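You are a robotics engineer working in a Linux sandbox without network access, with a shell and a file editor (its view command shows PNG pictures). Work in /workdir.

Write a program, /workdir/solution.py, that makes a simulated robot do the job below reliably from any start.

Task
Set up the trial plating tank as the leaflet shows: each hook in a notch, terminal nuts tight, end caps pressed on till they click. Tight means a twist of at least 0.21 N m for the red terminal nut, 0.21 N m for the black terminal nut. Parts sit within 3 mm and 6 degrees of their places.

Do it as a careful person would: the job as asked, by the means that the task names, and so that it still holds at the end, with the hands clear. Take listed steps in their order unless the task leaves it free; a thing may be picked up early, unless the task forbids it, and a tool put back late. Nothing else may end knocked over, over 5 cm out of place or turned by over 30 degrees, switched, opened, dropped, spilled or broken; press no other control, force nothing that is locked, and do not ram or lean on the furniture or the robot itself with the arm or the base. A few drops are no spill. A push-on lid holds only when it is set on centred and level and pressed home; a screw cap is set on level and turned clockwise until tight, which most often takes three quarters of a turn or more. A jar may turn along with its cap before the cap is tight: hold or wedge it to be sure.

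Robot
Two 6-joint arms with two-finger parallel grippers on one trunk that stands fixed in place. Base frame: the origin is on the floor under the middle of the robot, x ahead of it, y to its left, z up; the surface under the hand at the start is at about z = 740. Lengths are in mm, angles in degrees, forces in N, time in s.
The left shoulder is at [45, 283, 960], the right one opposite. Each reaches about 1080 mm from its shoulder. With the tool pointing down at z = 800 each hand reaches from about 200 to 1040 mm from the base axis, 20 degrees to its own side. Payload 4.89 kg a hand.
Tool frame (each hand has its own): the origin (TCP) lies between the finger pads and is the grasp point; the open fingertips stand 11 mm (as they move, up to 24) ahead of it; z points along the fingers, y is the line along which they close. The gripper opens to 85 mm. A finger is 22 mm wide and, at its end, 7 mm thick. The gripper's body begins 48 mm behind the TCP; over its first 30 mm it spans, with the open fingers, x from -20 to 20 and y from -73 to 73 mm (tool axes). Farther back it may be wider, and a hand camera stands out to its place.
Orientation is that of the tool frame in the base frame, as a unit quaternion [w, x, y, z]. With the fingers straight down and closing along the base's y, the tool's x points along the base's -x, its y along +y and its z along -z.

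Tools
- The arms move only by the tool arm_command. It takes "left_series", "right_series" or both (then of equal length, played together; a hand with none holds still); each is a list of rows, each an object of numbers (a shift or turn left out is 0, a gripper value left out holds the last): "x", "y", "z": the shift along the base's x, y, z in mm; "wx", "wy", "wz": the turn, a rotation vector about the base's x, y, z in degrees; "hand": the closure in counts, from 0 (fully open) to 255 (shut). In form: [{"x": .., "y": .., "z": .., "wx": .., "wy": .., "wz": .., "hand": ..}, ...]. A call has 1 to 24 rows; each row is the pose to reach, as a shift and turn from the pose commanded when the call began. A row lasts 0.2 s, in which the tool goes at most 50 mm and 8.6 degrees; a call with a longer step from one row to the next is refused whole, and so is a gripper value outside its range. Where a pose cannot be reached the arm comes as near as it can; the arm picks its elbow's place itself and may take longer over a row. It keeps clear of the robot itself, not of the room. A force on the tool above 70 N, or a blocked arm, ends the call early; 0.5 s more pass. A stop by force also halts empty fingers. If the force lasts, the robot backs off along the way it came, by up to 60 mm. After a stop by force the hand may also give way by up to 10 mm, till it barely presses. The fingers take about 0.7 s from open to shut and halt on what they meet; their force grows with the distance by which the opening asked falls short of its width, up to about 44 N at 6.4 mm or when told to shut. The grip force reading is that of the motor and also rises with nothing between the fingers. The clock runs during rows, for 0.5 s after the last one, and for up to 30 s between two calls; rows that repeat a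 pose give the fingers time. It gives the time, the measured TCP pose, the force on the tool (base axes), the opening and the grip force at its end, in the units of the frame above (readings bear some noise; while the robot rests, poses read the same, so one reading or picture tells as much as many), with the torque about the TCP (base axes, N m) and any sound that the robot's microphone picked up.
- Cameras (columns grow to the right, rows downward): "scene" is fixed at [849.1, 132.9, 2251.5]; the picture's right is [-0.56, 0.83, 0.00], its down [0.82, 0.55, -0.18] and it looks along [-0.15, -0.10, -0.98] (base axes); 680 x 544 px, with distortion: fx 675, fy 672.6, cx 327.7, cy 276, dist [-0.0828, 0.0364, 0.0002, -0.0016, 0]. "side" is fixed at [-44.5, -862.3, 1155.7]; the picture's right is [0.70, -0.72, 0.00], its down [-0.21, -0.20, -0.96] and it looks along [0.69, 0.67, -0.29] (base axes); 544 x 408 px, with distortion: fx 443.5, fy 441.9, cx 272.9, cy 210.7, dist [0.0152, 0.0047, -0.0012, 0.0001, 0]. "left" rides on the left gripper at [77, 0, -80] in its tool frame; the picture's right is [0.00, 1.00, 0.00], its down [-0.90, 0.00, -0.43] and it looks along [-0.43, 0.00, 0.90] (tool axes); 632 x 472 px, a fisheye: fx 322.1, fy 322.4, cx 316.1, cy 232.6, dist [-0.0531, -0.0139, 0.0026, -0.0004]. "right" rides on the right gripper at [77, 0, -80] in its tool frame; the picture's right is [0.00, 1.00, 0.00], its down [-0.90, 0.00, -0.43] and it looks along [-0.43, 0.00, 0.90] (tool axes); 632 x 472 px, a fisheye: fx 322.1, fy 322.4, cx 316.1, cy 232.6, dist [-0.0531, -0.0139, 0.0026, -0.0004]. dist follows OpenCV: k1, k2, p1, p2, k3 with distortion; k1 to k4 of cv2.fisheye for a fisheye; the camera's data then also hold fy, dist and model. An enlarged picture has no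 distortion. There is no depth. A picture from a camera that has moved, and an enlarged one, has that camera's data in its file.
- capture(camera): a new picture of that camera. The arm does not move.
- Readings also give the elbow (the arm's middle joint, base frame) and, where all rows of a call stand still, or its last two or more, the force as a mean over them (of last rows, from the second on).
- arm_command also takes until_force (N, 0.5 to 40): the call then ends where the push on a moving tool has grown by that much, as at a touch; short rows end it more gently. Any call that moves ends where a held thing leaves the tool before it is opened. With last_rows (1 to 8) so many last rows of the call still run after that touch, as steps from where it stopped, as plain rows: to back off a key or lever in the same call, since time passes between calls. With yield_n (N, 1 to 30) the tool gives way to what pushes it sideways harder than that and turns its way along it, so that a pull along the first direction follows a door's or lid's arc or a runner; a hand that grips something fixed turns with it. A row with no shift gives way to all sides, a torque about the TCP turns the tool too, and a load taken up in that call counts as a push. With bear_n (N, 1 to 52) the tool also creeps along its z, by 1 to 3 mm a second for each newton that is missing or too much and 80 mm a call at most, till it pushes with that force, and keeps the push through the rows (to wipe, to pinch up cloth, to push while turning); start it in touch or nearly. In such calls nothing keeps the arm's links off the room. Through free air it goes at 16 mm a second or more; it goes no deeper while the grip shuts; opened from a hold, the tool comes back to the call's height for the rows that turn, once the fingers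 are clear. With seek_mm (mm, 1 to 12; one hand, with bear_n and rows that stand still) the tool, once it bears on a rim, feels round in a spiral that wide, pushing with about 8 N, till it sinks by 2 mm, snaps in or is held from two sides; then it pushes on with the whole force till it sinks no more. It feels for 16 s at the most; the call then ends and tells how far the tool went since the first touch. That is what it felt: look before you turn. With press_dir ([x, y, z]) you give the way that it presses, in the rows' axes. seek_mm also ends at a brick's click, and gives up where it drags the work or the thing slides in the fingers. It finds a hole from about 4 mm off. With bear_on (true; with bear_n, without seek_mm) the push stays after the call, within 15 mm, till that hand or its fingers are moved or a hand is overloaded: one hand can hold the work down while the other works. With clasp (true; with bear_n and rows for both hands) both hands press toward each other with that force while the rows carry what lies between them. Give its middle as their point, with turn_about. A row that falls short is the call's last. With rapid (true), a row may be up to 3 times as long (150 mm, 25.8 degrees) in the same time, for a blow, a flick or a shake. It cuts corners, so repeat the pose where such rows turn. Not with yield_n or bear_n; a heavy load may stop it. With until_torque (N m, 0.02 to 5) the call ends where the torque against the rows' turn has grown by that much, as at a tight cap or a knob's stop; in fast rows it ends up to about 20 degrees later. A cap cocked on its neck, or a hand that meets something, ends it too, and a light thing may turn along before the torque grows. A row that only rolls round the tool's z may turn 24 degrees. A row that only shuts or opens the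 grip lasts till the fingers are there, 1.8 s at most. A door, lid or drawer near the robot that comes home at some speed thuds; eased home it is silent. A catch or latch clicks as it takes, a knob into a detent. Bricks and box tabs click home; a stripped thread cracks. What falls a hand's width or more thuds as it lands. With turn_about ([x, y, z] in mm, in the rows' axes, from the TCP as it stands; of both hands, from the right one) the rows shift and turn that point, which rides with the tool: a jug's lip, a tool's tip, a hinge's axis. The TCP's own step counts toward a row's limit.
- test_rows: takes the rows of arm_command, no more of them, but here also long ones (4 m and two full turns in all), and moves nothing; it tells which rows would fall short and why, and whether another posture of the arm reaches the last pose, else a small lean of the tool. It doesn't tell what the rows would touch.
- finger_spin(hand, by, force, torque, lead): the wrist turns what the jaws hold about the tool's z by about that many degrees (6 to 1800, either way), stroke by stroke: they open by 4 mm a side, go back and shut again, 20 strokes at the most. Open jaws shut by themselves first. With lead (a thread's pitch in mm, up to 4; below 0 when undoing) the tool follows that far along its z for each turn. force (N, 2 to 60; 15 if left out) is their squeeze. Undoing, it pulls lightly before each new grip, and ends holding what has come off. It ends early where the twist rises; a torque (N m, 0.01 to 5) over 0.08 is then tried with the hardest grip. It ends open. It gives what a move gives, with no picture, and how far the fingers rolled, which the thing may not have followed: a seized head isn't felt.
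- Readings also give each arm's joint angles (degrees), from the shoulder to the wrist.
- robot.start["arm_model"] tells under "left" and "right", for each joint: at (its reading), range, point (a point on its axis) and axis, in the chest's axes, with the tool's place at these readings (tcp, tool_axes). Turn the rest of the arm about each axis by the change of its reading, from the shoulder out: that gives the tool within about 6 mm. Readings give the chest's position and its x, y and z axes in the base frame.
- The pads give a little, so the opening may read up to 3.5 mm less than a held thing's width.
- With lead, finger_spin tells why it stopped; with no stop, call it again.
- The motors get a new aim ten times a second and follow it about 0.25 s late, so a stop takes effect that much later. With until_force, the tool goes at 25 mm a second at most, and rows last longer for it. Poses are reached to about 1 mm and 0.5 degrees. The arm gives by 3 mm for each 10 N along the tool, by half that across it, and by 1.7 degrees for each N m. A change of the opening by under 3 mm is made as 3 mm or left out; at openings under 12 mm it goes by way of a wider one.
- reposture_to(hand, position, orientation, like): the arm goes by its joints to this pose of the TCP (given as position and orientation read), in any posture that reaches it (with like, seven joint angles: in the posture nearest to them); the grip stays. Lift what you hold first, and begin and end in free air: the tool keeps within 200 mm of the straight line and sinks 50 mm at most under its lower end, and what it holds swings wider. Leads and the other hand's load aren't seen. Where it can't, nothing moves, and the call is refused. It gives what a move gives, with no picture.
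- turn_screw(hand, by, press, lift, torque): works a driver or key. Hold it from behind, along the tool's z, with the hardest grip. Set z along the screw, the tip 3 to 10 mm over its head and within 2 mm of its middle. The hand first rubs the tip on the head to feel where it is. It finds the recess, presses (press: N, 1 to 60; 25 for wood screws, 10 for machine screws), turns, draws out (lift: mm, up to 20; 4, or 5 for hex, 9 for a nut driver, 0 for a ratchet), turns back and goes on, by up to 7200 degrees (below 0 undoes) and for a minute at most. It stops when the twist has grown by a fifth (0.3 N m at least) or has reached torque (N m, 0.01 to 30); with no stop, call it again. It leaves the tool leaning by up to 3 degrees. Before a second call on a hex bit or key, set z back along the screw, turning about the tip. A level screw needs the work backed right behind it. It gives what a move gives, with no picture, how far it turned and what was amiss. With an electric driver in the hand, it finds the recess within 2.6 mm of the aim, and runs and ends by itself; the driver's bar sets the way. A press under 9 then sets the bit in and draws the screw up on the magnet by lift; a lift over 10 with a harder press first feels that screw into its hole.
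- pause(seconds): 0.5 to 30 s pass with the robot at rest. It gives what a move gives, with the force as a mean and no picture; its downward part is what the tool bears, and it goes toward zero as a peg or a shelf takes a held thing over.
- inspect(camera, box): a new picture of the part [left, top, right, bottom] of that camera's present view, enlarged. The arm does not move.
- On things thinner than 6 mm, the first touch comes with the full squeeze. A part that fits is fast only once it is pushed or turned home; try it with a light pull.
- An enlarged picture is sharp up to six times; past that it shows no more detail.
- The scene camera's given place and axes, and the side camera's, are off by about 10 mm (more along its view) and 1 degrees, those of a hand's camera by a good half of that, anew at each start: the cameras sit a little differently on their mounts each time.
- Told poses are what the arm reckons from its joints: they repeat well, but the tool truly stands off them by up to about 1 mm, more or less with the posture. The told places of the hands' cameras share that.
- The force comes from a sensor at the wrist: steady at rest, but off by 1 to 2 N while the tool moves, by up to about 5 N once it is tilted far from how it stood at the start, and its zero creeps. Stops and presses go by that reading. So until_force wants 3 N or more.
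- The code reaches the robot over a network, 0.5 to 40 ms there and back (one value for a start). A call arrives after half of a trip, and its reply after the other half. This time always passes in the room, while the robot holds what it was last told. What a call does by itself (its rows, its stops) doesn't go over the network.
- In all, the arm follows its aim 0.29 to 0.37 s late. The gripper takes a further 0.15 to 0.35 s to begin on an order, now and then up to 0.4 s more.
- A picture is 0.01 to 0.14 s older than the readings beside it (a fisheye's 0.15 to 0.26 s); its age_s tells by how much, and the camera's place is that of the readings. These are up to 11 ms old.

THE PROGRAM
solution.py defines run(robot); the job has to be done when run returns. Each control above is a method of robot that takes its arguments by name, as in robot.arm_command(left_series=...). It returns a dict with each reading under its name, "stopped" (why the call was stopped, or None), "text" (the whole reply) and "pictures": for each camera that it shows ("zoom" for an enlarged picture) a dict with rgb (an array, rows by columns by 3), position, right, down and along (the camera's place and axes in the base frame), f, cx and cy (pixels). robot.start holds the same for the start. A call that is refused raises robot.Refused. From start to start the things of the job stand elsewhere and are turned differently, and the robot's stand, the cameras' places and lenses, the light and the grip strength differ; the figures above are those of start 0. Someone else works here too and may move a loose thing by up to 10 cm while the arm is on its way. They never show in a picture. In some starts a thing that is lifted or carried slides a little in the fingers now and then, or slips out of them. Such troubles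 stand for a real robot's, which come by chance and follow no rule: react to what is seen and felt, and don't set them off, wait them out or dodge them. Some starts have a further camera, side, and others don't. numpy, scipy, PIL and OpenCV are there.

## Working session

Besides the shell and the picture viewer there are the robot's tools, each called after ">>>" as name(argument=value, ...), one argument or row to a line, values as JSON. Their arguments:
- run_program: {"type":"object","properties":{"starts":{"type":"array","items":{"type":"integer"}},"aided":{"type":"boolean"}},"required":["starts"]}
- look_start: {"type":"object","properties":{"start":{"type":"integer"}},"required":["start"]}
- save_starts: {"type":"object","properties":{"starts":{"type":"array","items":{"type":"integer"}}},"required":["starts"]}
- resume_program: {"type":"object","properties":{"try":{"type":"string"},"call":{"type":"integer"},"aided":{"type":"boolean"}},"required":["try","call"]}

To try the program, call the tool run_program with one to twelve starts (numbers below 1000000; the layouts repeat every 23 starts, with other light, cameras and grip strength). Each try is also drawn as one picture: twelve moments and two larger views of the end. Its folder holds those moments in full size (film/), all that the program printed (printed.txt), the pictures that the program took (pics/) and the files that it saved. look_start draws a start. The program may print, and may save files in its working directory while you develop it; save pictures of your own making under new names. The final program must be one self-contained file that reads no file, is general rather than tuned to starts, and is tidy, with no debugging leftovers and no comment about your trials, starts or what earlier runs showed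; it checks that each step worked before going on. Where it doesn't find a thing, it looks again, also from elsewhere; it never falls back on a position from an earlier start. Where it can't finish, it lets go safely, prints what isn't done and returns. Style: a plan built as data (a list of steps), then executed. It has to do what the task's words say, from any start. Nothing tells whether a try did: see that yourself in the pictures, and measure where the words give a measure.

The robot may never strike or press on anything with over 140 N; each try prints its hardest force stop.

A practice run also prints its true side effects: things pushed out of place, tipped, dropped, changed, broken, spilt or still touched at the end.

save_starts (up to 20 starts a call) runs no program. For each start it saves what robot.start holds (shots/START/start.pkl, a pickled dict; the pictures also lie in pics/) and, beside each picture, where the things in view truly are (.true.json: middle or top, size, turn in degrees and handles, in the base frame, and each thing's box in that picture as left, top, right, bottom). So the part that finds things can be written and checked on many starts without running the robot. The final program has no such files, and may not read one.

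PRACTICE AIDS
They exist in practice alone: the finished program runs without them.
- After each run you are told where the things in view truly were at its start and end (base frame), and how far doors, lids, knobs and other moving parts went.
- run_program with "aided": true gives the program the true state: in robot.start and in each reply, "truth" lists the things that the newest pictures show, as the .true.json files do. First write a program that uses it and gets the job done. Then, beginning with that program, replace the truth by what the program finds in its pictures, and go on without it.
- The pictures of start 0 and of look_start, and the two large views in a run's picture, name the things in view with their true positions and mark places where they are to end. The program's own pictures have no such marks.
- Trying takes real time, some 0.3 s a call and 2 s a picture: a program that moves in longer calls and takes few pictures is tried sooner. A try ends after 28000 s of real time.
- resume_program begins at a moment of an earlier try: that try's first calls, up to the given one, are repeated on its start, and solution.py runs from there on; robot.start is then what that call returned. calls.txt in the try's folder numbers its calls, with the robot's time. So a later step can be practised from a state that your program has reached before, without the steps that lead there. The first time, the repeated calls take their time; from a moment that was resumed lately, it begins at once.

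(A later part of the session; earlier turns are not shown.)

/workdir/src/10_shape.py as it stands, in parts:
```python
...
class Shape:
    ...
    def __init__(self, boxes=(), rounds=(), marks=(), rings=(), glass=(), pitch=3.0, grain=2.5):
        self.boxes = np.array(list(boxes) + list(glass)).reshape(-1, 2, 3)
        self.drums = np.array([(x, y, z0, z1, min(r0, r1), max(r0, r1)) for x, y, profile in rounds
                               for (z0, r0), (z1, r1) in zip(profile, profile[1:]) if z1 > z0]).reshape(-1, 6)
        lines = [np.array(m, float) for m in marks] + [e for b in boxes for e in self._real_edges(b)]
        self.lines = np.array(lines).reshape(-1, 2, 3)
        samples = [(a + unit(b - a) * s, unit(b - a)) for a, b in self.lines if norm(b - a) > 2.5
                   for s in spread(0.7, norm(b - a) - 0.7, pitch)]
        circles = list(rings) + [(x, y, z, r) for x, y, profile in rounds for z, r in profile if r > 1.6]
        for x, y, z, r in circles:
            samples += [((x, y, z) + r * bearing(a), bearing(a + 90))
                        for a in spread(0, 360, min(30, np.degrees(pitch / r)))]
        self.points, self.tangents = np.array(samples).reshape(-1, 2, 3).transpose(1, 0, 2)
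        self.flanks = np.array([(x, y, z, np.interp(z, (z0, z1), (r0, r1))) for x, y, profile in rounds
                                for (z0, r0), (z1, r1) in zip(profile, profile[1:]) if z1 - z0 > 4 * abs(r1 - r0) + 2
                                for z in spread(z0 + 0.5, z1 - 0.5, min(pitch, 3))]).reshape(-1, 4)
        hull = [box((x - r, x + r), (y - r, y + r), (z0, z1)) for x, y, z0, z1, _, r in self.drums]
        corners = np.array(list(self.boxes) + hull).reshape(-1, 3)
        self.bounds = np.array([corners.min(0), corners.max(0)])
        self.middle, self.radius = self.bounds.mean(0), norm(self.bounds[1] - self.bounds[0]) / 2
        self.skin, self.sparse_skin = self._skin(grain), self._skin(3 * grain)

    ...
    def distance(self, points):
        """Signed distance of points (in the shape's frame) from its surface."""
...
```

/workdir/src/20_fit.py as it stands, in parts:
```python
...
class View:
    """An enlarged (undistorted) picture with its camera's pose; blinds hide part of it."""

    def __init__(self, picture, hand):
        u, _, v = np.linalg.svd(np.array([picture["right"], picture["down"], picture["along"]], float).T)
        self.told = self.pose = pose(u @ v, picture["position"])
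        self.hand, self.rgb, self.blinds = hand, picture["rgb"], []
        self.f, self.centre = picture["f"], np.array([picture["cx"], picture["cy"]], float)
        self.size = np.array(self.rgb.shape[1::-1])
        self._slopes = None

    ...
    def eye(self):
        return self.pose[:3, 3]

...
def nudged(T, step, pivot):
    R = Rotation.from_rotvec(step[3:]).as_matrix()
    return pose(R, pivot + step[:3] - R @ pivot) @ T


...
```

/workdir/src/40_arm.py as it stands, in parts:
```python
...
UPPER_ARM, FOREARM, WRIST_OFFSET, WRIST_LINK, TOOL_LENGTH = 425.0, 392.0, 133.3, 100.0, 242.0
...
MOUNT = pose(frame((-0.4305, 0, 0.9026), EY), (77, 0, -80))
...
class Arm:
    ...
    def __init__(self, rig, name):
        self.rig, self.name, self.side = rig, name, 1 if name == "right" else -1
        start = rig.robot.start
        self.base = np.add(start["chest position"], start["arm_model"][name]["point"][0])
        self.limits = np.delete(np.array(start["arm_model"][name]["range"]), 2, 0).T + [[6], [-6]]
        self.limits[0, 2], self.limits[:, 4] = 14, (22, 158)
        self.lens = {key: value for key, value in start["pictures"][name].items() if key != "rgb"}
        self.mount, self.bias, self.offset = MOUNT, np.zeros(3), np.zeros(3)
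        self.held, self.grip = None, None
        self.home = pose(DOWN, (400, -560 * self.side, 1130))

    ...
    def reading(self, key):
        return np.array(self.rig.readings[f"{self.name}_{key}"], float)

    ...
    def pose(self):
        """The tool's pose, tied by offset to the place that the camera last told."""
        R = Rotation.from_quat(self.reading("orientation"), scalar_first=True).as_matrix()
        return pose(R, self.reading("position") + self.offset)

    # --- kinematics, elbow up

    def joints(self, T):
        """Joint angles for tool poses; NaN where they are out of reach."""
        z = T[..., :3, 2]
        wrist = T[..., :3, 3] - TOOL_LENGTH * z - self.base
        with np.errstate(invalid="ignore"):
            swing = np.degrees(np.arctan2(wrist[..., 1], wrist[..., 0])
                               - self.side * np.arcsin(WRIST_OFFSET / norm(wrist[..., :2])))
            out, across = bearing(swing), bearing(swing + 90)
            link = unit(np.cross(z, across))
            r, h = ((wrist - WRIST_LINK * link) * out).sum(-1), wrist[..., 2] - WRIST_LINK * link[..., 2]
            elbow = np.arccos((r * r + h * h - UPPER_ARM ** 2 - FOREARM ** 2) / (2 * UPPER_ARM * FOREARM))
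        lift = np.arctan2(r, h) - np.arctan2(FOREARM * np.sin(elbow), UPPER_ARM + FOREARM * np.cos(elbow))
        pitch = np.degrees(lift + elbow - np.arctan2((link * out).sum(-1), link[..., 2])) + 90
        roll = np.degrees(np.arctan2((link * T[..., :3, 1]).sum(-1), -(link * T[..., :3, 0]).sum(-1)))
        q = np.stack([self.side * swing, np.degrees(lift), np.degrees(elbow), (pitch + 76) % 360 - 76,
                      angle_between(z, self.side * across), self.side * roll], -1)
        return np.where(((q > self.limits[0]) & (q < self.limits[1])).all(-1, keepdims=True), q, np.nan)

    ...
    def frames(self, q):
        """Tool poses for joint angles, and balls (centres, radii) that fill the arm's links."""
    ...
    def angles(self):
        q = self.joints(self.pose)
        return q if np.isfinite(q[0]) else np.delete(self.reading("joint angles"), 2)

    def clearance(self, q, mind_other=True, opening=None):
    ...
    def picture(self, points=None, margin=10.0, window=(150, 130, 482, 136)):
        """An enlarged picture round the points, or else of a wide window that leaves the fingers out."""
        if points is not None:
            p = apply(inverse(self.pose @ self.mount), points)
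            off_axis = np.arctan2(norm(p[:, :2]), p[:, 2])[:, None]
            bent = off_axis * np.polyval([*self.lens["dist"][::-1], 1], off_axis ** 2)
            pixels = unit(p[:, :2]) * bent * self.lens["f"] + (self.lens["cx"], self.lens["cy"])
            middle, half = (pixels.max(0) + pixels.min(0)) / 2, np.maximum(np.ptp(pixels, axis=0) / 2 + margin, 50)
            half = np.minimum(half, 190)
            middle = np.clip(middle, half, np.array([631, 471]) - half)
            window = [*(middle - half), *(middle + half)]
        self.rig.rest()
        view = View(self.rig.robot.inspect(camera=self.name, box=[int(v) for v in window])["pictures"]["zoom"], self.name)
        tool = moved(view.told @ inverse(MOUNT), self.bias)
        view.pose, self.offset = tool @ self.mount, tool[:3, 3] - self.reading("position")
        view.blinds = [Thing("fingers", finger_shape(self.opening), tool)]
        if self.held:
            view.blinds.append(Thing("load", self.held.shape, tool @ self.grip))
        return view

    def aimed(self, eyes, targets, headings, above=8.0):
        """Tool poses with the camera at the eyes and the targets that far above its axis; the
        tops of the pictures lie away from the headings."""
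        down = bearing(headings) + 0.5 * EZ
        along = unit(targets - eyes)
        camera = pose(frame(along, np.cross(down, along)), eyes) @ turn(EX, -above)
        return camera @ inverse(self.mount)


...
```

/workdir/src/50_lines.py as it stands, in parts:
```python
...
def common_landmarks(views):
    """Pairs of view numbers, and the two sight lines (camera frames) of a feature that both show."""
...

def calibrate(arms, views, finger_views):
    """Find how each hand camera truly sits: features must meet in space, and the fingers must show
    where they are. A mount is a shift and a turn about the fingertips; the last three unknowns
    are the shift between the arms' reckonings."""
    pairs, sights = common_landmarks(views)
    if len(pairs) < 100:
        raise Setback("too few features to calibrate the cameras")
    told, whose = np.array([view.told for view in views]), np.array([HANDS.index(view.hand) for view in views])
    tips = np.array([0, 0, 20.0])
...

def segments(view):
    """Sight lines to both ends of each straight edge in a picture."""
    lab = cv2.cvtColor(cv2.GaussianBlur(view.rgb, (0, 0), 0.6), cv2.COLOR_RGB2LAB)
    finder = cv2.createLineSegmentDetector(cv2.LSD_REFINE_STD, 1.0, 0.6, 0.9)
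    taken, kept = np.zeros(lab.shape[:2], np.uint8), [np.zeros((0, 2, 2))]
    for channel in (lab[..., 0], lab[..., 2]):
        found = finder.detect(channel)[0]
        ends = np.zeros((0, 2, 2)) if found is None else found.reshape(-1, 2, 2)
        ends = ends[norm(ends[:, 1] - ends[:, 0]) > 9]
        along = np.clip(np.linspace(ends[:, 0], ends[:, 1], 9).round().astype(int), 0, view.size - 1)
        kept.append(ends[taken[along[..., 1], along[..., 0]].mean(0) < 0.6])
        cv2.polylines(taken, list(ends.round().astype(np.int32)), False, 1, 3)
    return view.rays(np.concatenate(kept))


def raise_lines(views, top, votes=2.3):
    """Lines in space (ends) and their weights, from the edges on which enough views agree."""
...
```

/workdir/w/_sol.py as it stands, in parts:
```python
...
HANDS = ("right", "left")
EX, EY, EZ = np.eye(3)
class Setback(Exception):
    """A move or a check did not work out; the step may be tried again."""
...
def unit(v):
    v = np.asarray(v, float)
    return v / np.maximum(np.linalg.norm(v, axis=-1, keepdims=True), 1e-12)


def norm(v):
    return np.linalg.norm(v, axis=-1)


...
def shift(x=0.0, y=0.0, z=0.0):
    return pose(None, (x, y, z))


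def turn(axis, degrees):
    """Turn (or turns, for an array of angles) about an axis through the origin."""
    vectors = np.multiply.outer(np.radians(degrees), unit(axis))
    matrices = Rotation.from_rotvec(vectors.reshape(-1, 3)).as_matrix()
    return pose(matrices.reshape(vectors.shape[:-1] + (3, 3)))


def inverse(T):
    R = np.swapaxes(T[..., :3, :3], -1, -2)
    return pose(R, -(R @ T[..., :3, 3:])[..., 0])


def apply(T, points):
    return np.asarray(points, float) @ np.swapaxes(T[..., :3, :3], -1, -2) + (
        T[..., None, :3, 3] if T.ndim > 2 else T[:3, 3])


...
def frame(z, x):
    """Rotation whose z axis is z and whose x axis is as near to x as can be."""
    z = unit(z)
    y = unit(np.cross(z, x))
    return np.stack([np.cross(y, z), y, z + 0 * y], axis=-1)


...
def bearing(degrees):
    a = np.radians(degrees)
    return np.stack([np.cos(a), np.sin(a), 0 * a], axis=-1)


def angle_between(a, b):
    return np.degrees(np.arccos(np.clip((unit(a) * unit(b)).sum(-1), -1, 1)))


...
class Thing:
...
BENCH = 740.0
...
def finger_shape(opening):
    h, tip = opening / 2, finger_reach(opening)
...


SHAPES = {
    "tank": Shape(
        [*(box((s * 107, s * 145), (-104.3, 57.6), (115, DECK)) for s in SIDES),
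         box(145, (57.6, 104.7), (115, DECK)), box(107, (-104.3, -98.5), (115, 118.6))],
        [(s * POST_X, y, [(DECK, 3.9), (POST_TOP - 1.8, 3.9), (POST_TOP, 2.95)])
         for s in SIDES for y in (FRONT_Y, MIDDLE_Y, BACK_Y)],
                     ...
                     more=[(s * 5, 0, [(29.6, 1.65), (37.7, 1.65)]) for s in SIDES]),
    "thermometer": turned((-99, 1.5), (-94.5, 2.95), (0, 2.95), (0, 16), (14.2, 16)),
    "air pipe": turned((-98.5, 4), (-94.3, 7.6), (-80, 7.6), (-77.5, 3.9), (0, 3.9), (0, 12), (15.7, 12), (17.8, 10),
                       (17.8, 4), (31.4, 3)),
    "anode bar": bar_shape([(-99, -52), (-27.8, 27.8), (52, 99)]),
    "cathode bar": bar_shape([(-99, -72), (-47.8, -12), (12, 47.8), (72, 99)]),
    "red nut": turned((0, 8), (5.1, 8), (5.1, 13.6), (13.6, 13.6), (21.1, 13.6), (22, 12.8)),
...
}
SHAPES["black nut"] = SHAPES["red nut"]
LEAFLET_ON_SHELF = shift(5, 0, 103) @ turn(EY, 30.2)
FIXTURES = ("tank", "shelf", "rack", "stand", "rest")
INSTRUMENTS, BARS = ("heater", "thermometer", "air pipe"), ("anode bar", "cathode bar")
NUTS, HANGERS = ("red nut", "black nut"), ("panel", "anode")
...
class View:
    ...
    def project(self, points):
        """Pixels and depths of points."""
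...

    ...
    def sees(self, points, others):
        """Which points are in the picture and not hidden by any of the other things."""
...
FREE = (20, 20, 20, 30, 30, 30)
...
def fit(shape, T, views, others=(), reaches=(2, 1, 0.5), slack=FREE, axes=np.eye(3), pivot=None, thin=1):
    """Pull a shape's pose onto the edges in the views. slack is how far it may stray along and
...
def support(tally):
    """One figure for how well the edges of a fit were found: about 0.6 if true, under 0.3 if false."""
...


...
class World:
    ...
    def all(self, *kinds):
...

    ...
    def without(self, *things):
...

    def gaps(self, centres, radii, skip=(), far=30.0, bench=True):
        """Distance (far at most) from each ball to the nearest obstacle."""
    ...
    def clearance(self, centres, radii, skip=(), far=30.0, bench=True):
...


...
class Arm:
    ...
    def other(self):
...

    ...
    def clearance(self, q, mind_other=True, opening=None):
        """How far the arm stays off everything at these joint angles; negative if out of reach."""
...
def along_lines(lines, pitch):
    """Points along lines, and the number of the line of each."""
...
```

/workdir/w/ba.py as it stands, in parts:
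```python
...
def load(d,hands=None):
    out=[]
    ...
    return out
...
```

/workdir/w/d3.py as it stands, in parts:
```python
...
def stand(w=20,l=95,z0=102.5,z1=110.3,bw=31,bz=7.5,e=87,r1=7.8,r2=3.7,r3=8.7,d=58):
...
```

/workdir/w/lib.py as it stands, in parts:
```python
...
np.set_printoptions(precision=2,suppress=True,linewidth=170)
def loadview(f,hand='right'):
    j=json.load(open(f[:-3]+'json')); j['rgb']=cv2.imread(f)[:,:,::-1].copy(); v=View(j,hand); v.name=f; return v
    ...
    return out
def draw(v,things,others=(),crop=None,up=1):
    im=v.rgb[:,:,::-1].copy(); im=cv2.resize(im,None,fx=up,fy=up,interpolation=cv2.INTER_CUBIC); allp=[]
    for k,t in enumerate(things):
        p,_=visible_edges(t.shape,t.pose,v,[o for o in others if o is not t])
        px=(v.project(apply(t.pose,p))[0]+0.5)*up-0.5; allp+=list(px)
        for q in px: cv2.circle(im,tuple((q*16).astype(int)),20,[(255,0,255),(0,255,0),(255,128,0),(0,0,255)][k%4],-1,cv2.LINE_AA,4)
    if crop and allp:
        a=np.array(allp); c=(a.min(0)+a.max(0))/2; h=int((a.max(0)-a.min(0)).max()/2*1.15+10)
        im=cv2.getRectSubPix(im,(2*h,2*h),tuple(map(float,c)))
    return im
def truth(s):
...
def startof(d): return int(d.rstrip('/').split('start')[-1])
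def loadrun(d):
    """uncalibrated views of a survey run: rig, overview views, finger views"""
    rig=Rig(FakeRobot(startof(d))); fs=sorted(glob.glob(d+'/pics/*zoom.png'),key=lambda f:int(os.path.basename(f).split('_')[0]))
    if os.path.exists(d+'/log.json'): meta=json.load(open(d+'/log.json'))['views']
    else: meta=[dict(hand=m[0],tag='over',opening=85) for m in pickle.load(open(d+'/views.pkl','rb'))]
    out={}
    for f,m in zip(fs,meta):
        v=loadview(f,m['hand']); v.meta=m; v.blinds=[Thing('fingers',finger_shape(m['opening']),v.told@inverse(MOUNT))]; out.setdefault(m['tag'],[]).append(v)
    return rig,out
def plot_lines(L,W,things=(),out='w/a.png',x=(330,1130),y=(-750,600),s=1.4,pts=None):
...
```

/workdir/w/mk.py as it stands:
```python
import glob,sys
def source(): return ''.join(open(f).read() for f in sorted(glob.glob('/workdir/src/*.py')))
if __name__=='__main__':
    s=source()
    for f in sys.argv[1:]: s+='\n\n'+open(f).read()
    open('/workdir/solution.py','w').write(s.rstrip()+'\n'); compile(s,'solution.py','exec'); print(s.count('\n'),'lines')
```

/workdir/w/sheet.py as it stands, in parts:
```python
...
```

```bash
cd /workdir && python3 - <<'E'
s=open('src/40_arm.py').read()
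s=s.replace("self.mount, self.bias, self.offset = MOUNT, np.zeros(3), np.zeros(3)","self.mount, self.zeros = MOUNT, np.zeros(6)")
a=s.index('        """The tool\'s pose, tied by'); b=s.index("        z = T[..., :3, 2]\n")
s=s[:a]+'''        R = Rotation.from_quat(self.reading("orientation"), scalar_first=True).as_matrix()
        return self.corrected(pose(R, self.reading("position")))

    def corrected(self, told):
        """Where the tool stands when the arm reckons it at this pose, given the errors of the joints' zeros."""
        return self.frames(self.solve(told) + self.zeros)[0]

    # --- kinematics, elbow up

    def solve(self, T):
'''+s[b:]
a=s.index('        with np.errstate(invalid="ignore"):\n            swing'); b=s.index("        lift = np.arctan2(r, h)")
s=s[:a]+'''        swing = np.degrees(np.arctan2(wrist[..., 1], wrist[..., 0])
                           - self.side * np.arcsin(np.minimum(WRIST_OFFSET / norm(wrist[..., :2]), 1)))
        out, across = bearing(swing), bearing(swing + 90)
        link = unit(np.cross(z, across))
        r, h = ((wrist - WRIST_LINK * link) * out).sum(-1), wrist[..., 2] - WRIST_LINK * link[..., 2]
        elbow = np.arccos(np.clip((r * r + h * h - UPPER_ARM ** 2 - FOREARM ** 2) / (2 * UPPER_ARM * FOREARM), -1, 1))
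'''+s[b:]
s=s.replace('''        q = np.stack([self.side * swing, np.degrees(lift), np.degrees(elbow), (pitch + 76) % 360 - 76,
                      angle_between(z, self.side * across), self.side * roll], -1)
''','''        return np.stack([self.side * swing, np.degrees(lift), np.degrees(elbow), (pitch + 76) % 360 - 76,
                         angle_between(z, self.side * across), self.side * roll], -1)

    def joints(self, T):
        """Joint angles for tool poses; NaN where they are out of reach."""
        q = self.solve(T)
''')
s=s.replace('''        q = self.joints(self.pose)
        return q if np.isfinite(q[0]) else np.delete(self.reading("joint angles"), 2)
''','''        return self.solve(self.pose)
''')
a=s.index("        view = View(self.rig.robot.inspect"); b=s.index("    def aimed(")
s=s[:a]+'''        picture = self.rig.robot.inspect(camera=self.name, box=[int(v) for v in window])["pictures"]["zoom"]
        axes = frame(picture["along"], picture["right"])
        view = View(picture, self.name, pose(axes @ MOUNT[:3, :3].T, self.reading("position")))
        view.blinds = [Thing("fingers", finger_shape(self.opening), None)]
        self.place(view)
        return view

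    def place(self, view):
        view.blinds[0].pose = self.corrected(view.told)
        view.pose = view.blinds[0].pose @ self.mount

'''+s[b:]
open('src/40_arm.py','w').write(s)
s=open('src/20_fit.py').read()
a=s.index('    """An enlarged (undistorted)'); b=s.index("        self.hand, self.rgb")
s=s[:a]+'''    """An enlarged (undistorted) picture with its camera's pose and the tool's pose as told;
    blinds hide part of it."""

    def __init__(self, picture, hand, told):
        self.told, self.pose = told, None
'''+s[b:]
open('src/20_fit.py','w').write(s)
s=open('src/50_lines.py').read()
a=s.index("def calibrate("); b=s.index("def segments(")
s=s[:a]+'''def calibrate(arms, views):
    """Find each camera's true mount and each joint's true zero: features must meet in space."""
    pairs, sights = common_landmarks(views)
    if len(pairs) < 100:
        raise Setback("too few features to calibrate the cameras")
    told, hands = np.array([view.told for view in views]), np.array([view.hand for view in views])
    spreads = np.array([6] * 3 + [0.015] * 3 + [0.07] * 6)

    def misses(x):
        cameras = np.empty_like(told)
        for arm, values in zip(arms, x.reshape(2, 12) * spreads):
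            arm.mount, arm.zeros = nudged(MOUNT, values[:6], MOUNT[:3, 3]), values[6:]
            cameras[hands == arm.name] = arm.corrected(told[hands == arm.name]) @ arm.mount
        T = cameras[pairs]
        rays, base = (T[..., :3, :3] @ sights[..., None])[..., 0], T[:, 1, :3, 3] - T[:, 0, :3, 3]
        normals = np.cross(rays, base[:, None])
        return 520 * (normals[:, 0] * rays[:, 1]).sum(1) / norm(normals.reshape(-1, 6))

    x = np.zeros(24)
    for scale in (8, 4, 2, 1, 0.6, 0.4, 0.4, 0.4, 0.4):
        miss = misses(x)
        J = np.stack([(misses(x + step * 1e-3) - miss) / 1e-3 for step in np.eye(24)], 1)
        weight = 1 / (1 + (miss / scale) ** 2) ** 2 / max(scale, 0.5) ** 2
        x -= np.linalg.solve(J.T @ (J * weight[:, None]) + np.eye(24), J.T @ (weight * miss) + x)
    if np.median(np.abs(misses(x))) > 1.5:
        raise Setback("the cameras' pictures do not agree")
    for view in views:
        arms[HANDS.index(view.hand)].place(view)


'''+s[b:]
open('src/50_lines.py','w').write(s)
s=open('w/lib.py').read()
a=s.index("def loadview("); b=s.index("def draw(")
s=s[:a]+'''def loadview(f,arm,pos,opening=85):
    j=json.load(open(f[:-3]+'json')); j['rgb']=cv2.imread(f)[:,:,::-1].copy(); v=View(j,arm.name,pose(frame(j['along'],j['right'])@MOUNT[:3,:3].T,pos)); v.name=f
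    v.blinds=[Thing('fingers',finger_shape(opening),None)]; arm.place(v); return v
'''+s[b:]
s=s.replace("dict(hand=m[0],tag='over',opening=85)","dict(hand=m[0],tag='over',opening=85,pos=m[1][0])").replace("v=loadview(f,m['hand']); v.meta=m; v.blinds=[Thing('fingers',finger_shape(m['opening']),v.told@inverse(MOUNT))];","v=loadview(f,rig.arms[m['hand']=='left'],m['pos'],m['opening']); v.meta=m;")
s+='''
def prepared(d):
    """calibrated overview with its lines (cached)"""
    rig,V=loadrun(d); views=V['over']
    if not os.path.exists(d+'/prep.pkl'):
        calibrate(rig.arms,views); L,W=raise_lines(views,BENCH); pickle.dump(([(a.mount,a.zeros) for a in rig.arms],L,W),open(d+'/prep.pkl','wb'))
    cal,L,W=pickle.load(open(d+'/prep.pkl','rb'))
    for a,c in zip(rig.arms,cal): a.mount,a.zeros=c
    for vs in V.values():
        for v in vs: rig.arms[v.hand=='left'].place(v)
    return rig,V,L,W
'''
open('w/lib.py','w').write(s)
E
cat > w/t3.py <<'E'
from lib import *
for d in sys.argv[1:]:
    t=time.time(); rig,V,L,W=prepared(d); print(d,len(L),np.percentile(W,[10,50,90]),time.time()-t)
plot_lines(L,W)
E
export OMP_NUM_THREADS=1 OPENBLAS_NUM_THREADS=1; python3 w/t3.py runs/006_start{0,1,6} & python3 w/t3.py runs/006_start17 runs/008_start2; wait; python3 w/t3.py runs/008_start2
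```

```text
runs/006_start17 1343 [ 2.44  3.56 12.71] 18.05363130569458
runs/008_start2 1960 [ 2.47  3.51 12.86] 23.333665132522583
runs/006_start0 1591 [ 2.45  3.49 11.88] 20.45920705795288
runs/006_start1 1726 [ 2.45  3.47 13.07] 24.374457359313965
runs/006_start6 1324 [ 2.47  3.51 12.83] 16.276657342910767
runs/008_start2 1960 [ 2.47  3.51 12.86] 0.7839953899383545
```

View /workdir/w/a.png

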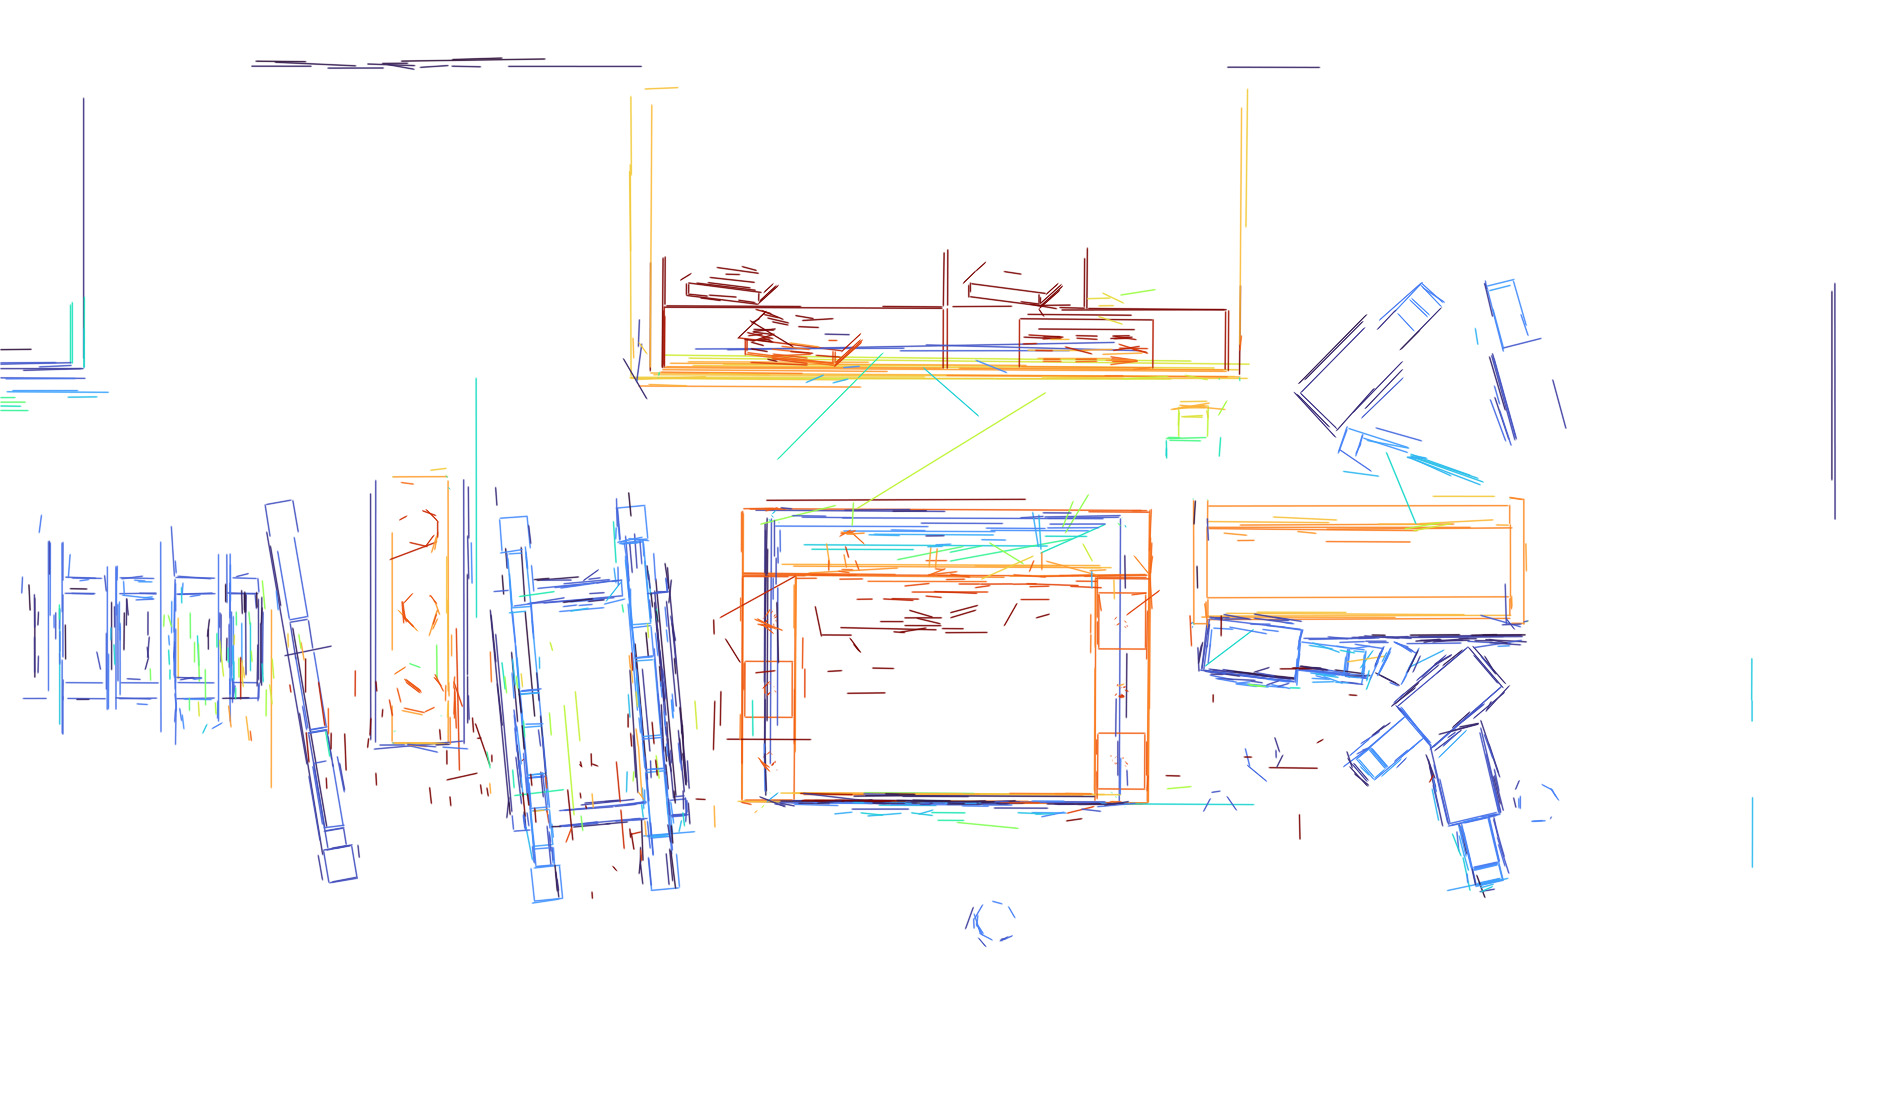

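```bash
cd /workdir && cat > src/55_detect.py <<'E'
# ---------------------------------------------------------------------------------------------
# Finding things: guesses from corners, rods and spots of colour, tested against the pictures
# ---------------------------------------------------------------------------------------------

def corners(lines, reach):
    """For each two lines at right angles: their frame, the gap between them, and their spans in it."""
    ways, middles = unit(lines[:, 1] - lines[:, 0]), lines.mean(1)
    a, b = np.nonzero((np.abs(ways @ ways.T) < 0.1) & (cdist(middles, middles) < reach))
    longer = norm(lines[a, 1] - lines[a, 0]) > 0.8 * norm(lines[b, 1] - lines[b, 0])
    a, b = a[longer], b[longer]
    R = frame(np.cross(ways[a], ways[b]), ways[a])
    origin = middles[a] + ways[a] * ((middles[b] - middles[a]) * ways[a]).sum(1, keepdims=True)
    spans = np.stack([((lines[k] - origin[:, None]) * R[:, None, :, axis]).sum(2) for axis, k in enumerate((a, b))], 1)
    return pose(R, origin), ((middles[b] - origin) * R[:, :, 2]).sum(1), spans


def distinct(poses, shape, count, apart=4.0):
    """The first so many poses that differ from each other."""
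    marks, kept = apply(poses, np.array([shape.bounds[0], shape.bounds[1], shape.middle + 20 * EX])), []
    left = np.ones(len(poses), bool)
    while left.any() and len(kept) < count:
        kept.append(left.argmax())
        left &= norm(marks - marks[kept[-1]]).max(1) > apart
    return poses[kept]


def corner_guesses(shape, lines, weights, shortest, admits, count):
    """Poses that lay two edges of the shape on two of the lines, best first by the other lines they meet."""
    edges = shape.lines[norm(shape.lines[:, 1] - shape.lines[:, 0]) > shortest]
    own, own_gaps, own_spans = corners(np.vstack([edges, edges[:, ::-1]]), 1e4)
    lengths = norm(lines[:, 1] - lines[:, 0])
    usable = np.nonzero((lengths > shortest) & (lengths < 2.1 * shape.radius))[0]
    poses = [np.zeros((0, 4, 4))]
    for T, gap, spans in zip(*corners(lines[usable[np.argsort(-weights[usable])[:350]]], 1.2 * shape.radius)):
        k = np.nonzero(np.abs(own_gaps - gap) < 1.6)[0]
        shared = np.minimum(own_spans[k, :, 1], spans[:, 1]) - np.maximum(own_spans[k, :, 0], spans[:, 0])
        alike = (shared > 0.8 * np.ptp(spans, axis=1)) & (shared > 0.3 * np.ptp(own_spans[k], axis=2))
        poses.append(T @ inverse(own[k[alike.all(1)]]))
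    poses = np.concatenate(poses)
    poses = poses[admits(poses)]
    cell, low = 1.2, shape.bounds[0] - 4
    high = np.minimum(shape.bounds[1], shape.lines.max((0, 1))) + 4
    low = np.maximum(low, shape.lines.min((0, 1)) - 4)
    grid = np.zeros(((high - low) / cell).astype(int) + 1, np.uint8)
    for line in shape.lines:
        first, last = ((line.min(0) - low) / cell - 0.8).astype(int), ((line.max(0) - low) / cell + 1.8).astype(int)
        grid[tuple(map(slice, first, last))] |= np.uint8(1 << np.abs(line[1] - line[0]).argmax())
    points, whose = along_lines(lines, shape.radius / 14)
    ways, worth = unit(lines[:, 1] - lines[:, 0])[whose], np.minimum(weights, 12)[whose]
    middles, score = apply(poses, shape.middle[None])[:, 0], np.zeros(len(poses))
    patches = np.unique((middles // 25) @ (1, 1e3, 1e6), return_inverse=True)[1]
    for patch in range(patches.max(initial=-1) + 1):
        members = np.nonzero(patches == patch)[0]
        near = norm(points - middles[members].mean(0)) < shape.radius + 15
        for k in np.array_split(members, len(members) // 300 + 1):
            at = np.clip(((apply(inverse(poses[k]), points[near]) - low) / cell).astype(int), 0, np.array(grid.shape) - 1)
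            bits = (np.abs(ways[near] @ poses[k, :3, :3]) > 0.985) @ (1, 2, 4)
            score[k] = ((grid[at[..., 0], at[..., 1], at[..., 2]] & bits) > 0) @ worth[near]
    return distinct(poses[np.argsort(-score)[:20000]], shape, count)


def rod_guesses(shape, lines, weights):
    """Poses that lay an instrument's rod along one of the lines."""
    length, poses = -shape.bounds[0, 2], [np.zeros((0, 4, 4))]
    spans = norm(lines[:, 1] - lines[:, 0])
    for k in [k for k in np.argsort(-weights * spans) if 22 < spans[k] < length + 5][:70]:
        for near, far in (lines[k], lines[k, ::-1]):
            axis = unit(near - far)
            poses.append(pose(frame(axis, np.cross(axis, (0.6, 0.1, 0.8))),
                              near + np.outer(np.arange(0, max(length - spans[k], 1), 6), axis)))
    return np.concatenate(poses)


def spot_guesses(shape, spot, top):
    """Poses of a round part whose head is at the spot: upright, upside down or lying."""
    head = np.array([0, 0, min(shape.bounds[1, 2] / 2, 13)])
    length = head[2] - shape.bounds[0, 2]
    rise = np.clip((spot[2] - top - 3) / length, 0, 0.9) if length > 40 else 0
    lying = bearing(np.arange(0, 360, 8 if length > 40 else 30)) * np.sqrt(1 - rise ** 2) + rise * EZ
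    R = frame(np.vstack([EZ, -EZ, lying]), (0.6, 0.1, 0.8))
    return pose(R, spot - R @ head)


def colour_spots(views, top):
    """Points in space at which several views show a small round patch of each tint."""
    peaks = {tint: [] for tint in ("red", "dark", "pale")}
    for number, view in enumerate(views):
        size = 7.5 * view.f / ((view.eye[2] - top) / max(-view.rays(view.size / 2)[2], 0.4))
        shrink = min(1, 4 / size)
        lab = cv2.resize(view.lab(), None, fx=shrink, fy=shrink, interpolation=cv2.INTER_AREA)
        for tint, (blend, least) in zip(peaks, (((0, 1, 0), 5), ((-1, 0, -0.5), 5), ((0.1, 0, -1), 0.9))):
            smooth = cv2.GaussianBlur(lab @ np.float32(blend), (0, 0), size * shrink)
            xx, yy, xy = (cv2.Sobel(smooth, cv2.CV_32F, *order) / 4 for order in ((2, 0), (0, 2), (1, 1)))
            bulge = (-(xx + yy) / 2 - np.hypot((xx - yy) / 2, xy)) * 2 * (size * shrink) ** 2
            rows, columns = np.nonzero((bulge == cv2.dilate(bulge, np.ones((9, 9)))) & (bulge > least))
            best = np.argsort(-bulge[rows, columns])[:30]
            rays = view.rays((np.c_[columns, rows][best] + 0.5) / shrink - 0.5)
            peaks[tint] += [np.r_[number, view.eye, ray] for ray in rays]
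    return {tint: crossings(np.array(rays).reshape(-1, 7), top) for tint, rays in peaks.items()}


def crossings(rays, top, within=5.0):
    """Points that sight lines (view number, eye, direction) of at least three views pass, best first."""
    number, eye, way = rays[:, 0], rays[:, 1:4], rays[:, 4:]
    a, b = np.nonzero((number[:, None] < number) & (way @ way.T < 0.985))
    normal = np.cross(way[a], way[b])
    ranges = (np.cross(eye[b] - eye[a], way[b]) * normal).sum(1) / (normal * normal).sum(1)
    points = eye[a] + way[a] * ranges[:, None]
    points = points[(np.abs(((eye[b] - eye[a]) * unit(normal)).sum(1)) < within) & (ranges > 80)
                    & (points[:, 2] > top) & (points[:, 2] < top + 170)]
    ranges = points @ way.T - (eye * way).sum(1)
    votes = np.maximum(1 - (cdist(points, eye, "sqeuclidean") - ranges ** 2) / (1.4 * within) ** 2, 0)
    found = []
    while len(points) and len(found) < 30 and votes.sum(1).max() > 2.1:
        used = votes[votes.sum(1).argmax()] > 0
        across = np.eye(3) - way[used, :, None] * way[used, None]
        found.append(np.linalg.solve(across.sum(0), (across @ eye[used, :, None]).sum(0))[:, 0])
        votes[:, used] = 0
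    return found


def tint_of(shape, T, views, others):
    """What a thing at this pose looks to be made of."""
    points, colours = apply(T, shape.cores), [np.zeros((0, 3))]
    for view in views:
        columns, rows = view.project(points[view.sees(points, others)])[0].round().astype(int).T
        colours.append(view.rgb[rows, columns] + 4.0)
    colours = np.concatenate(colours)
    if not len(colours):
        return None
    level = np.median([np.percentile(view.rgb[::16, ::16, 1], 75) for view in views])
    green, blue, light = np.median(np.c_[colours[:, 1:] / colours[:, :2], colours[:, 1] / level], axis=0)
    DEBUG["tint"] = (green, blue, light)
    if green < 0.74:
        return "red" if blue > 0.8 else "copper"
    if blue < 0.62:
        return "brass"
    return "blue" if green > 1.35 and blue > 1.25 else "dark" if light < 0.42 else "pale"

DEBUG = {}
TINTS = {"heater": ("red",), "air pipe": ("blue",), "thermometer": ("pale", "dark"), "anode bar": ("copper", "red"),
         "cathode bar": ("brass",), "red nut": ("red", "copper"), "black nut": ("dark",), "cap": ("pale",),
         "panel": ("brass",), "anode": ("pale", "dark")}


def twins(kind, T):
    """The pose and others that look much like it."""
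    middle = SHAPES[kind].middle
    if kind in HANGERS:
        turns = [((0, 9.8, 0), EZ, 180), ((0, 9.8, -69.5), EY, 180), ((0, 9.8, -69.5), EX, 180)]
        turns += [((0, 9.8, -103.5), EX, angle) for angle in (-12, -6, 6, 12)]
    elif kind in BARS:
        turns = [(middle, EX, angle) for angle in (90, 180, 270)]
    elif kind == "heater":
        turns = [(middle, EZ, angle) for angle in range(30, 180, 30)]
    else:
        turns = [] if kind in INSTRUMENTS + FIXTURES else [(middle, EX, 180)]
    return [T] + [T @ shift(*point) @ turn(axis, angle) @ shift(*np.negative(point)) for point, axis, angle in turns]


class Finder:
    """Finds things in one set of views."""

    def __init__(self, world, views):
        self.world, self.views = world, views
        self._lines = self._spots = None

    @property
    def lines(self):
        """Those lines in space that no known thing accounts for."""
        if self._lines is None:
            self._lines = raise_lines(self.views, self.world.top, 2.3 if len(self.views) > 9 else 1.7)
        lines, weights = self._lines
        points = np.linspace(lines[:, 0], lines[:, 1], 5, axis=1)
        gap = np.min([np.full(points.shape[:2], 99)] + [thing.shape.distance(apply(inverse(thing.pose), points))
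                                                         for thing in self.world.things], 0)
        free = ((gap < 1.8).sum(1) < 4) & (points[..., 2].min(1) < self.world.top + 170)
        return lines[free], weights[free]

    def spots(self, tint):
        if self._spots is None:
            self._spots = colour_spots(self.views, self.world.top)
        return [spot for spot in self._spots[tint] if self.world.gaps(spot[None], 0, bench=False)[0] > 2]

    def possible(self, kind, poses, give=4.0, skip=()):
        """Which poses stand in nothing else, and do not float."""
        if kind in FIXTURES:
            return (poses[:, 2, 2] > 0.997) & (np.abs(poses[:, 2, 3] - self.world.top) < 7)
        shape = SHAPES[kind]
        skin = apply(poses, shape.sparse_skin)
        lowest = skin[..., 2].min(1) - self.world.top
        result = (lowest > -give) & (lowest < 150)
        result[result] = ((self.world.clearance(skin[result], 0, skip, far=22) < 20)
                          & (self.world.clearance(apply(poses[result], shape.cores), 0, skip, far=2) > 1.5 - give))
        return result

    def showing(self, shape, T, others, count):
        """The views that show most of a thing, from different sides."""
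        points = apply(T, shape.points[::max(1, len(shape.points) // 24)])
        worth = np.array([view.sees(points, others).mean() for view in self.views])
        ways, chosen = unit(np.array([view.eye for view in self.views]) - points.mean(0)), []
        while len(chosen) < count and worth.max() > 0.04:
            chosen.append(worth.argmax())
            worth = worth * np.clip(angle_between(ways, ways[chosen[-1]]) / 30, 0.3, 1)
            worth[chosen] = 0
        return [self.views[k] for k in chosen]

    def tested(self, kind, T, rough=False, skip=()):
        """The thing that a guess leads to; its score is 0 if that cannot be."""
        shape, others = SHAPES[kind], self.world.without(*skip)
        views = self.showing(shape, T, others, 4 if rough else 12)
        slack = (20, 20, 5, 0.05, 0.05, 30) if kind in FIXTURES else FREE
        thin = max(1, len(shape.points) // (70 if rough else 500))
        T, tally = fit(shape, T, views, others, (3, 1.5, 0.8) if rough else (2, 1.2, 0.7, 0.5), slack, thin=thin)
        sound = len(views) > 1 and self.possible(kind, T[None], 2.5, skip)[0]
        sound = sound and (kind in FIXTURES or tint_of(shape, T, views, others) in TINTS[kind])
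        return Thing(kind, shape, T, support(tally) * sound)

    def best_twin(self, kinds, T, skip=()):
        found = [self.tested(kind, twin, False, skip) for kind in kinds for twin in twins(kind, T)
                 if self.possible(kind, twin[None], 6, skip)[0]]
        return max(found, key=lambda thing: thing.score, default=Thing(kinds[0], SHAPES[kinds[0]], T))

    def guesses(self, kind):
        shape, top = SHAPES[kind], self.world.top
        if len(shape.boxes):
            shortest, count = (30, 10) if kind in FIXTURES else (8, 70 if kind in HANGERS else 25)
            return corner_guesses(shape, *self.lines, shortest, lambda poses: self.possible(kind, poses), count)
        tint = {"red": "red", "dark": "dark"}.get(TINTS[kind][0], "pale")
        spots = [spot for spot in self.spots(tint)
                 if tint_of(SHAPES["cap"], pose(None, spot - 9 * EZ), self.showing(
                     SHAPES["cap"], pose(None, spot - 9 * EZ), self.world.things, 6) or self.views, self.world.things)
                 in TINTS[kind]]
        poses = [np.zeros((0, 4, 4))] + [spot_guesses(shape, spot, top) for spot in spots[:10]]
        if kind in INSTRUMENTS:
            poses.append(rod_guesses(shape, *self.lines))
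        poses = np.concatenate(poses)
        return poses[self.possible(kind, poses, 6)]

    def find(self, kind, count, least=0.45):
        """Add up to so many things of a kind to the world."""
        holes = [stand.pose @ shift(0, y, 110.2) for stand in self.world.all("stand") for y in (-58, 0, 58)]
        for guesses in ([lambda _: holes] if kind in INSTRUMENTS else []) + [self.guesses]:
            if count < 1:
                return
            rough = sorted((self.tested(kind, T, True) for T in guesses(kind)), key=lambda thing: -thing.score)
            DEBUG.setdefault(kind, []).append(f"n={len(rough)}")
            for guess in rough:
                if count < -1 or guess.score < least - 0.1:
                    break
                if self.possible(kind, guess.pose[None], 2.5)[0] and all(
                        norm(guess.middle - other.middle) > 9 for other in self.world.all(kind)):
                    thing = self.best_twin([kind], guess.pose)
                    DEBUG[kind].append("%.2f>%.2f" % (guess.score, thing.score))
                    if count < 1:
                        count -= 1
                    elif thing.score > least:
                        self.add(thing)
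                        count -= 1

    def add(self, thing):
        self.world.things.append(thing)
        if thing.kind == "tank":
            self.world.top = thing.pose[2, 3]
        if thing.kind == "shelf":
            self.world.things.append(Thing("leaflet", SHAPES["leaflet"], thing.pose @ LEAFLET_ON_SHELF))


E
python3 - <<'E'
s=open('/workdir/src/10_shape.py').read()
s=s.replace("""        self.skin, self.sparse_skin =""","""        self.cores = np.array([np.average(b, 0, (1 - s, s)) for b in self.boxes for s in (0.35, 0.65)] + [
            (x + dx, y, (z0 + z1) / 2) for x, y, z0, z1, r, _ in self.drums if r > 8.5 for dx in (-r / 3, r / 3)])
        self.skin, self.sparse_skin =""")
open('/workdir/src/10_shape.py','w').write(s)
E
cat > w/t5.py <<'E'
from lib import *
STOCK={"tank":1,"shelf":1,"rack":1,"stand":1,"rest":1,"heater":1,"air pipe":1,"anode bar":2,"cathode bar":1,"panel":3,"anode":4,"red nut":2,"black nut":1,"thermometer":1,"cap":3}
NAMES={'trial tank':'tank','nickel anode':'anode','brass test panel':'panel','immersion heater':'heater','stem thermometer':'thermometer','red terminal nut':'red nut','end cap':'cap','black terminal nut':'black nut'}
def compare(world,s):
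    out=[]
    for th in truth(s):
        k=NAMES.get(th['name'],th['name']); c=[t for t in world.all(k)]
        if not c: out.append(f'{k}:MISSING'); continue
        t=min(c,key=lambda t:norm(t.middle-th['centre'])); e=norm(t.middle-th['centre']); ti=angle_between(t.pose[:3,2],EZ)-th['tilt']
        if e>3 or abs(ti)>6: out.append(f"{k}{th['centre']} tilt {th['tilt']}: off {e:.0f} {ti:.0f}")
    return out
if __name__=='__main__':
  for d in sys.argv[1:]:
    rig,V,L,W=prepared(d); F=Finder(rig.world,V['over']); F._lines=L,W; sol.DEBUG.clear(); print(d)
    for k,n in STOCK.items():
        t=time.time(); F.find(k,n); print('  ',k,len(rig.world.all(k)),'/',n,*sol.DEBUG.get(k,[])[:12],'%.1fs'%(time.time()-t))
    print(compare(rig.world,startof(d)))
    plot_lines(*F.lines,rig.world.things); pickle.dump([(t.kind,t.pose,t.score) for t in rig.world.things],open(d+'/things.pkl','wb'))
E
export OMP_NUM_THREADS=1 OPENBLAS_NUM_THREADS=1; python3 w/t5.py runs/008_start2
```

```text
runs/008_start2
   tank 1 / 1 n=10 0.75>0.68 0.40>0.35 0.38>0.34 1.9s
   shelf 1 / 1 n=10 0.58>0.55 0.56>0.55 0.53>0.53 1.0s
   rack 1 / 1 n=10 0.65>0.63 0.49>0.52 0.48>0.52 0.8s
   stand 1 / 1 n=10 0.68>0.65 0.4s
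   rest 0 / 1 n=10 0.37>0.38 0.36>0.34 0.36>0.38 0.35>0.34 0.6s
   heater 1 / 1 n=3 0.57>0.60 0.4s
   air pipe 1 / 1 n=3 0.59>0.59 0.1s
   anode bar 2 / 2 n=25 0.73>0.70 0.68>0.67 2.1s
   cathode bar 1 / 1 n=25 0.70>0.67 1.7s
   panel 3 / 3 n=70 0.66>0.60 0.66>0.62 0.58>0.60 2.5s
   anode 4 / 4 n=70 0.61>0.59 0.54>0.55 0.51>0.48 0.49>0.49 0.39>0.39 0.37>0.36 3.6s
   red nut 2 / 2 n=135 0.59>0.58 0.43>0.60 3.3s
   black nut 0 / 1 n=124 2.6s
   thermometer 1 / 1 n=3 0.62>0.59 0.1s
   cap 3 / 3 n=140 0.63>0.65 0.61>0.62 0.60>0.63 3.2s
[]
```

```bash
cd /workdir && export OMP_NUM_THREADS=1 OPENBLAS_NUM_THREADS=1; python3 w/t5.py runs/006_start{0,1} > /tmp/o1 2>&1 & python3 w/t5.py runs/006_start{6,17} > /tmp/o2 2>&1; wait; cat /tmp/o1 /tmp/o2 | grep -v -e heater -e 'air pipe' -e 'bar ' | cut -c1-200
```

```text
runs/006_start0
   tank 1 / 1 n=10 0.74>0.64 0.39>0.33 0.36>0.33 1.6s
   shelf 1 / 1 n=10 0.54>0.53 0.8s
   rack 1 / 1 n=10 0.69>0.68 0.54>0.56 0.51>0.55 0.7s
   stand 1 / 1 n=10 0.63>0.66 0.4s
   rest 0 / 1 n=10 0.39>0.39 0.38>0.38 0.4s
   panel 2 / 3 n=70 0.65>0.55 0.60>0.61 0.35>0.29 2.2s
   anode 3 / 4 n=70 0.61>0.55 0.60>0.51 0.48>0.50 0.37>0.37 0.37>0.34 0.36>0.34 0.36>0.32 0.36>0.34 0.35>0.35 0.35>0.34 4.4s
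   red nut 1 / 2 n=70 0.58>0.56 1.7s
   black nut 0 / 1 n=98 2.0s
   thermometer 1 / 1 n=3 n=966 0.48>0.45 0.44>0.37 0.43>0.38 27.4s
   cap 2 / 3 n=140 0.64>0.62 0.48>0.62 2.9s
['anode[797.0, -400.0, 750.0] tilt 73: off 64 5', 'panel[477.0, -428.0, 744.0] tilt 77: off 187 -0', 'thermometer[725.0, 228.0, 757.0] tilt 91: off 293 -1', 'cap[414.0, -170.0, 749.0] tilt 0: off 170 
runs/006_start1
   tank 1 / 1 n=10 0.72>0.68 1.2s
   shelf 1 / 1 n=10 0.66>0.62 0.62>0.63 0.62>0.63 1.0s
   rack 1 / 1 n=10 0.75>0.68 0.58>0.57 0.56>0.57 0.6s
   stand 1 / 1 n=10 0.71>0.70 0.4s
   rest 0 / 1 n=10 0.2s
   panel 3 / 3 n=70 0.61>0.56 0.59>0.58 0.54>0.57 2.3s
   anode 2 / 4 n=70 0.65>0.54 0.53>0.52 0.38>0.36 0.38>0.35 0.37>0.36 0.36>0.35 0.35>0.35 3.2s
   red nut 1 / 2 n=126 0.58>0.54 2.6s
   black nut 0 / 1 n=104 2.0s
   thermometer 1 / 1 n=3 n=1087 0.46>0.45 0.42>0.36 0.42>0.37 27.8s
   cap 0 / 3 n=140 2.8s
['anode[764.0, -362.0, 779.0] tilt 41: off 187 37', 'anode[699.0, -401.0, 750.0] tilt 73: off 208 5', 'thermometer[716.0, 343.0, 762.0] tilt 96: off 127 -6', 'cap:MISSING']
runs/006_start6
   tank 1 / 1 n=10 0.70>0.66 1.2s
   shelf 1 / 1 n=10 0.61>0.62 0.59>0.63 0.8s
   rack 1 / 1 n=10 0.67>0.67 0.52>0.56 0.52>0.54 0.7s
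   stand 1 / 1 n=10 0.70>0.71 0.3s
   rest 0 / 1 n=0 0.0s
   panel 1 / 3 n=70 0.59>0.58 2.0s
   anode 2 / 4 n=70 0.52>0.49 0.51>0.51 2.1s
   red nut 2 / 2 n=84 0.60>0.58 0.46>0.57 2.0s
   black nut 0 / 1 n=126 2.2s
   thermometer 1 / 1 n=3 n=936 0.58>0.54 0.40>0.39 0.40>0.29 25.7s
   cap 3 / 3 n=126 0.62>0.60 0.56>0.62 0.56>0.62 2.7s
['anode[1048.0, -312.0, 745.0] tilt 78: off 279 -0', 'panel[970.0, -71.0, 744.0] tilt 77: off 256 -0', 'panel[1005.0, -412.0, 761.0] tilt 101: off 342 -24', 'anode[939.0, -406.0, 798.0] tilt 1: off 19
runs/006_start17
   tank 1 / 1 n=10 0.74>0.70 0.38>0.32 0.35>0.37 1.7s
   shelf 1 / 1 n=10 0.68>0.64 0.49>0.38 0.49>0.39 1.0s
   rack 1 / 1 n=10 0.74>0.69 0.54>0.58 0.54>0.55 0.7s
   stand 1 / 1 n=10 0.70>0.67 0.3s
   rest 0 / 1 n=0 0.0s
   panel 2 / 3 n=70 0.68>0.68 0.67>0.67 2.4s
   anode 4 / 4 n=70 0.65>0.52 0.62>0.55 0.61>0.59 0.60>0.52 0.47>0.40 0.37>0.34 3.1s
   red nut 1 / 2 n=14 0.54>0.61 0.6s
   black nut 1 / 1 n=81 0.55>0.59 1.7s
   thermometer 0 / 1 n=3 n=975 0.37>0.30 0.37>0.27 0.37>0.27 0.36>0.30 0.36>0.00 27.2s
   cap 1 / 3 n=126 0.61>0.65 2.5s
['panel[752.0, 39.0, 794.0] tilt 15: off 223 -8', 'thermometer:MISSING', 'red nut[382.0, -96.0, 751.0] tilt 0: off 550 2', 'cap[410.0, 76.0, 749.0] tilt 0: off 455 0']
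```

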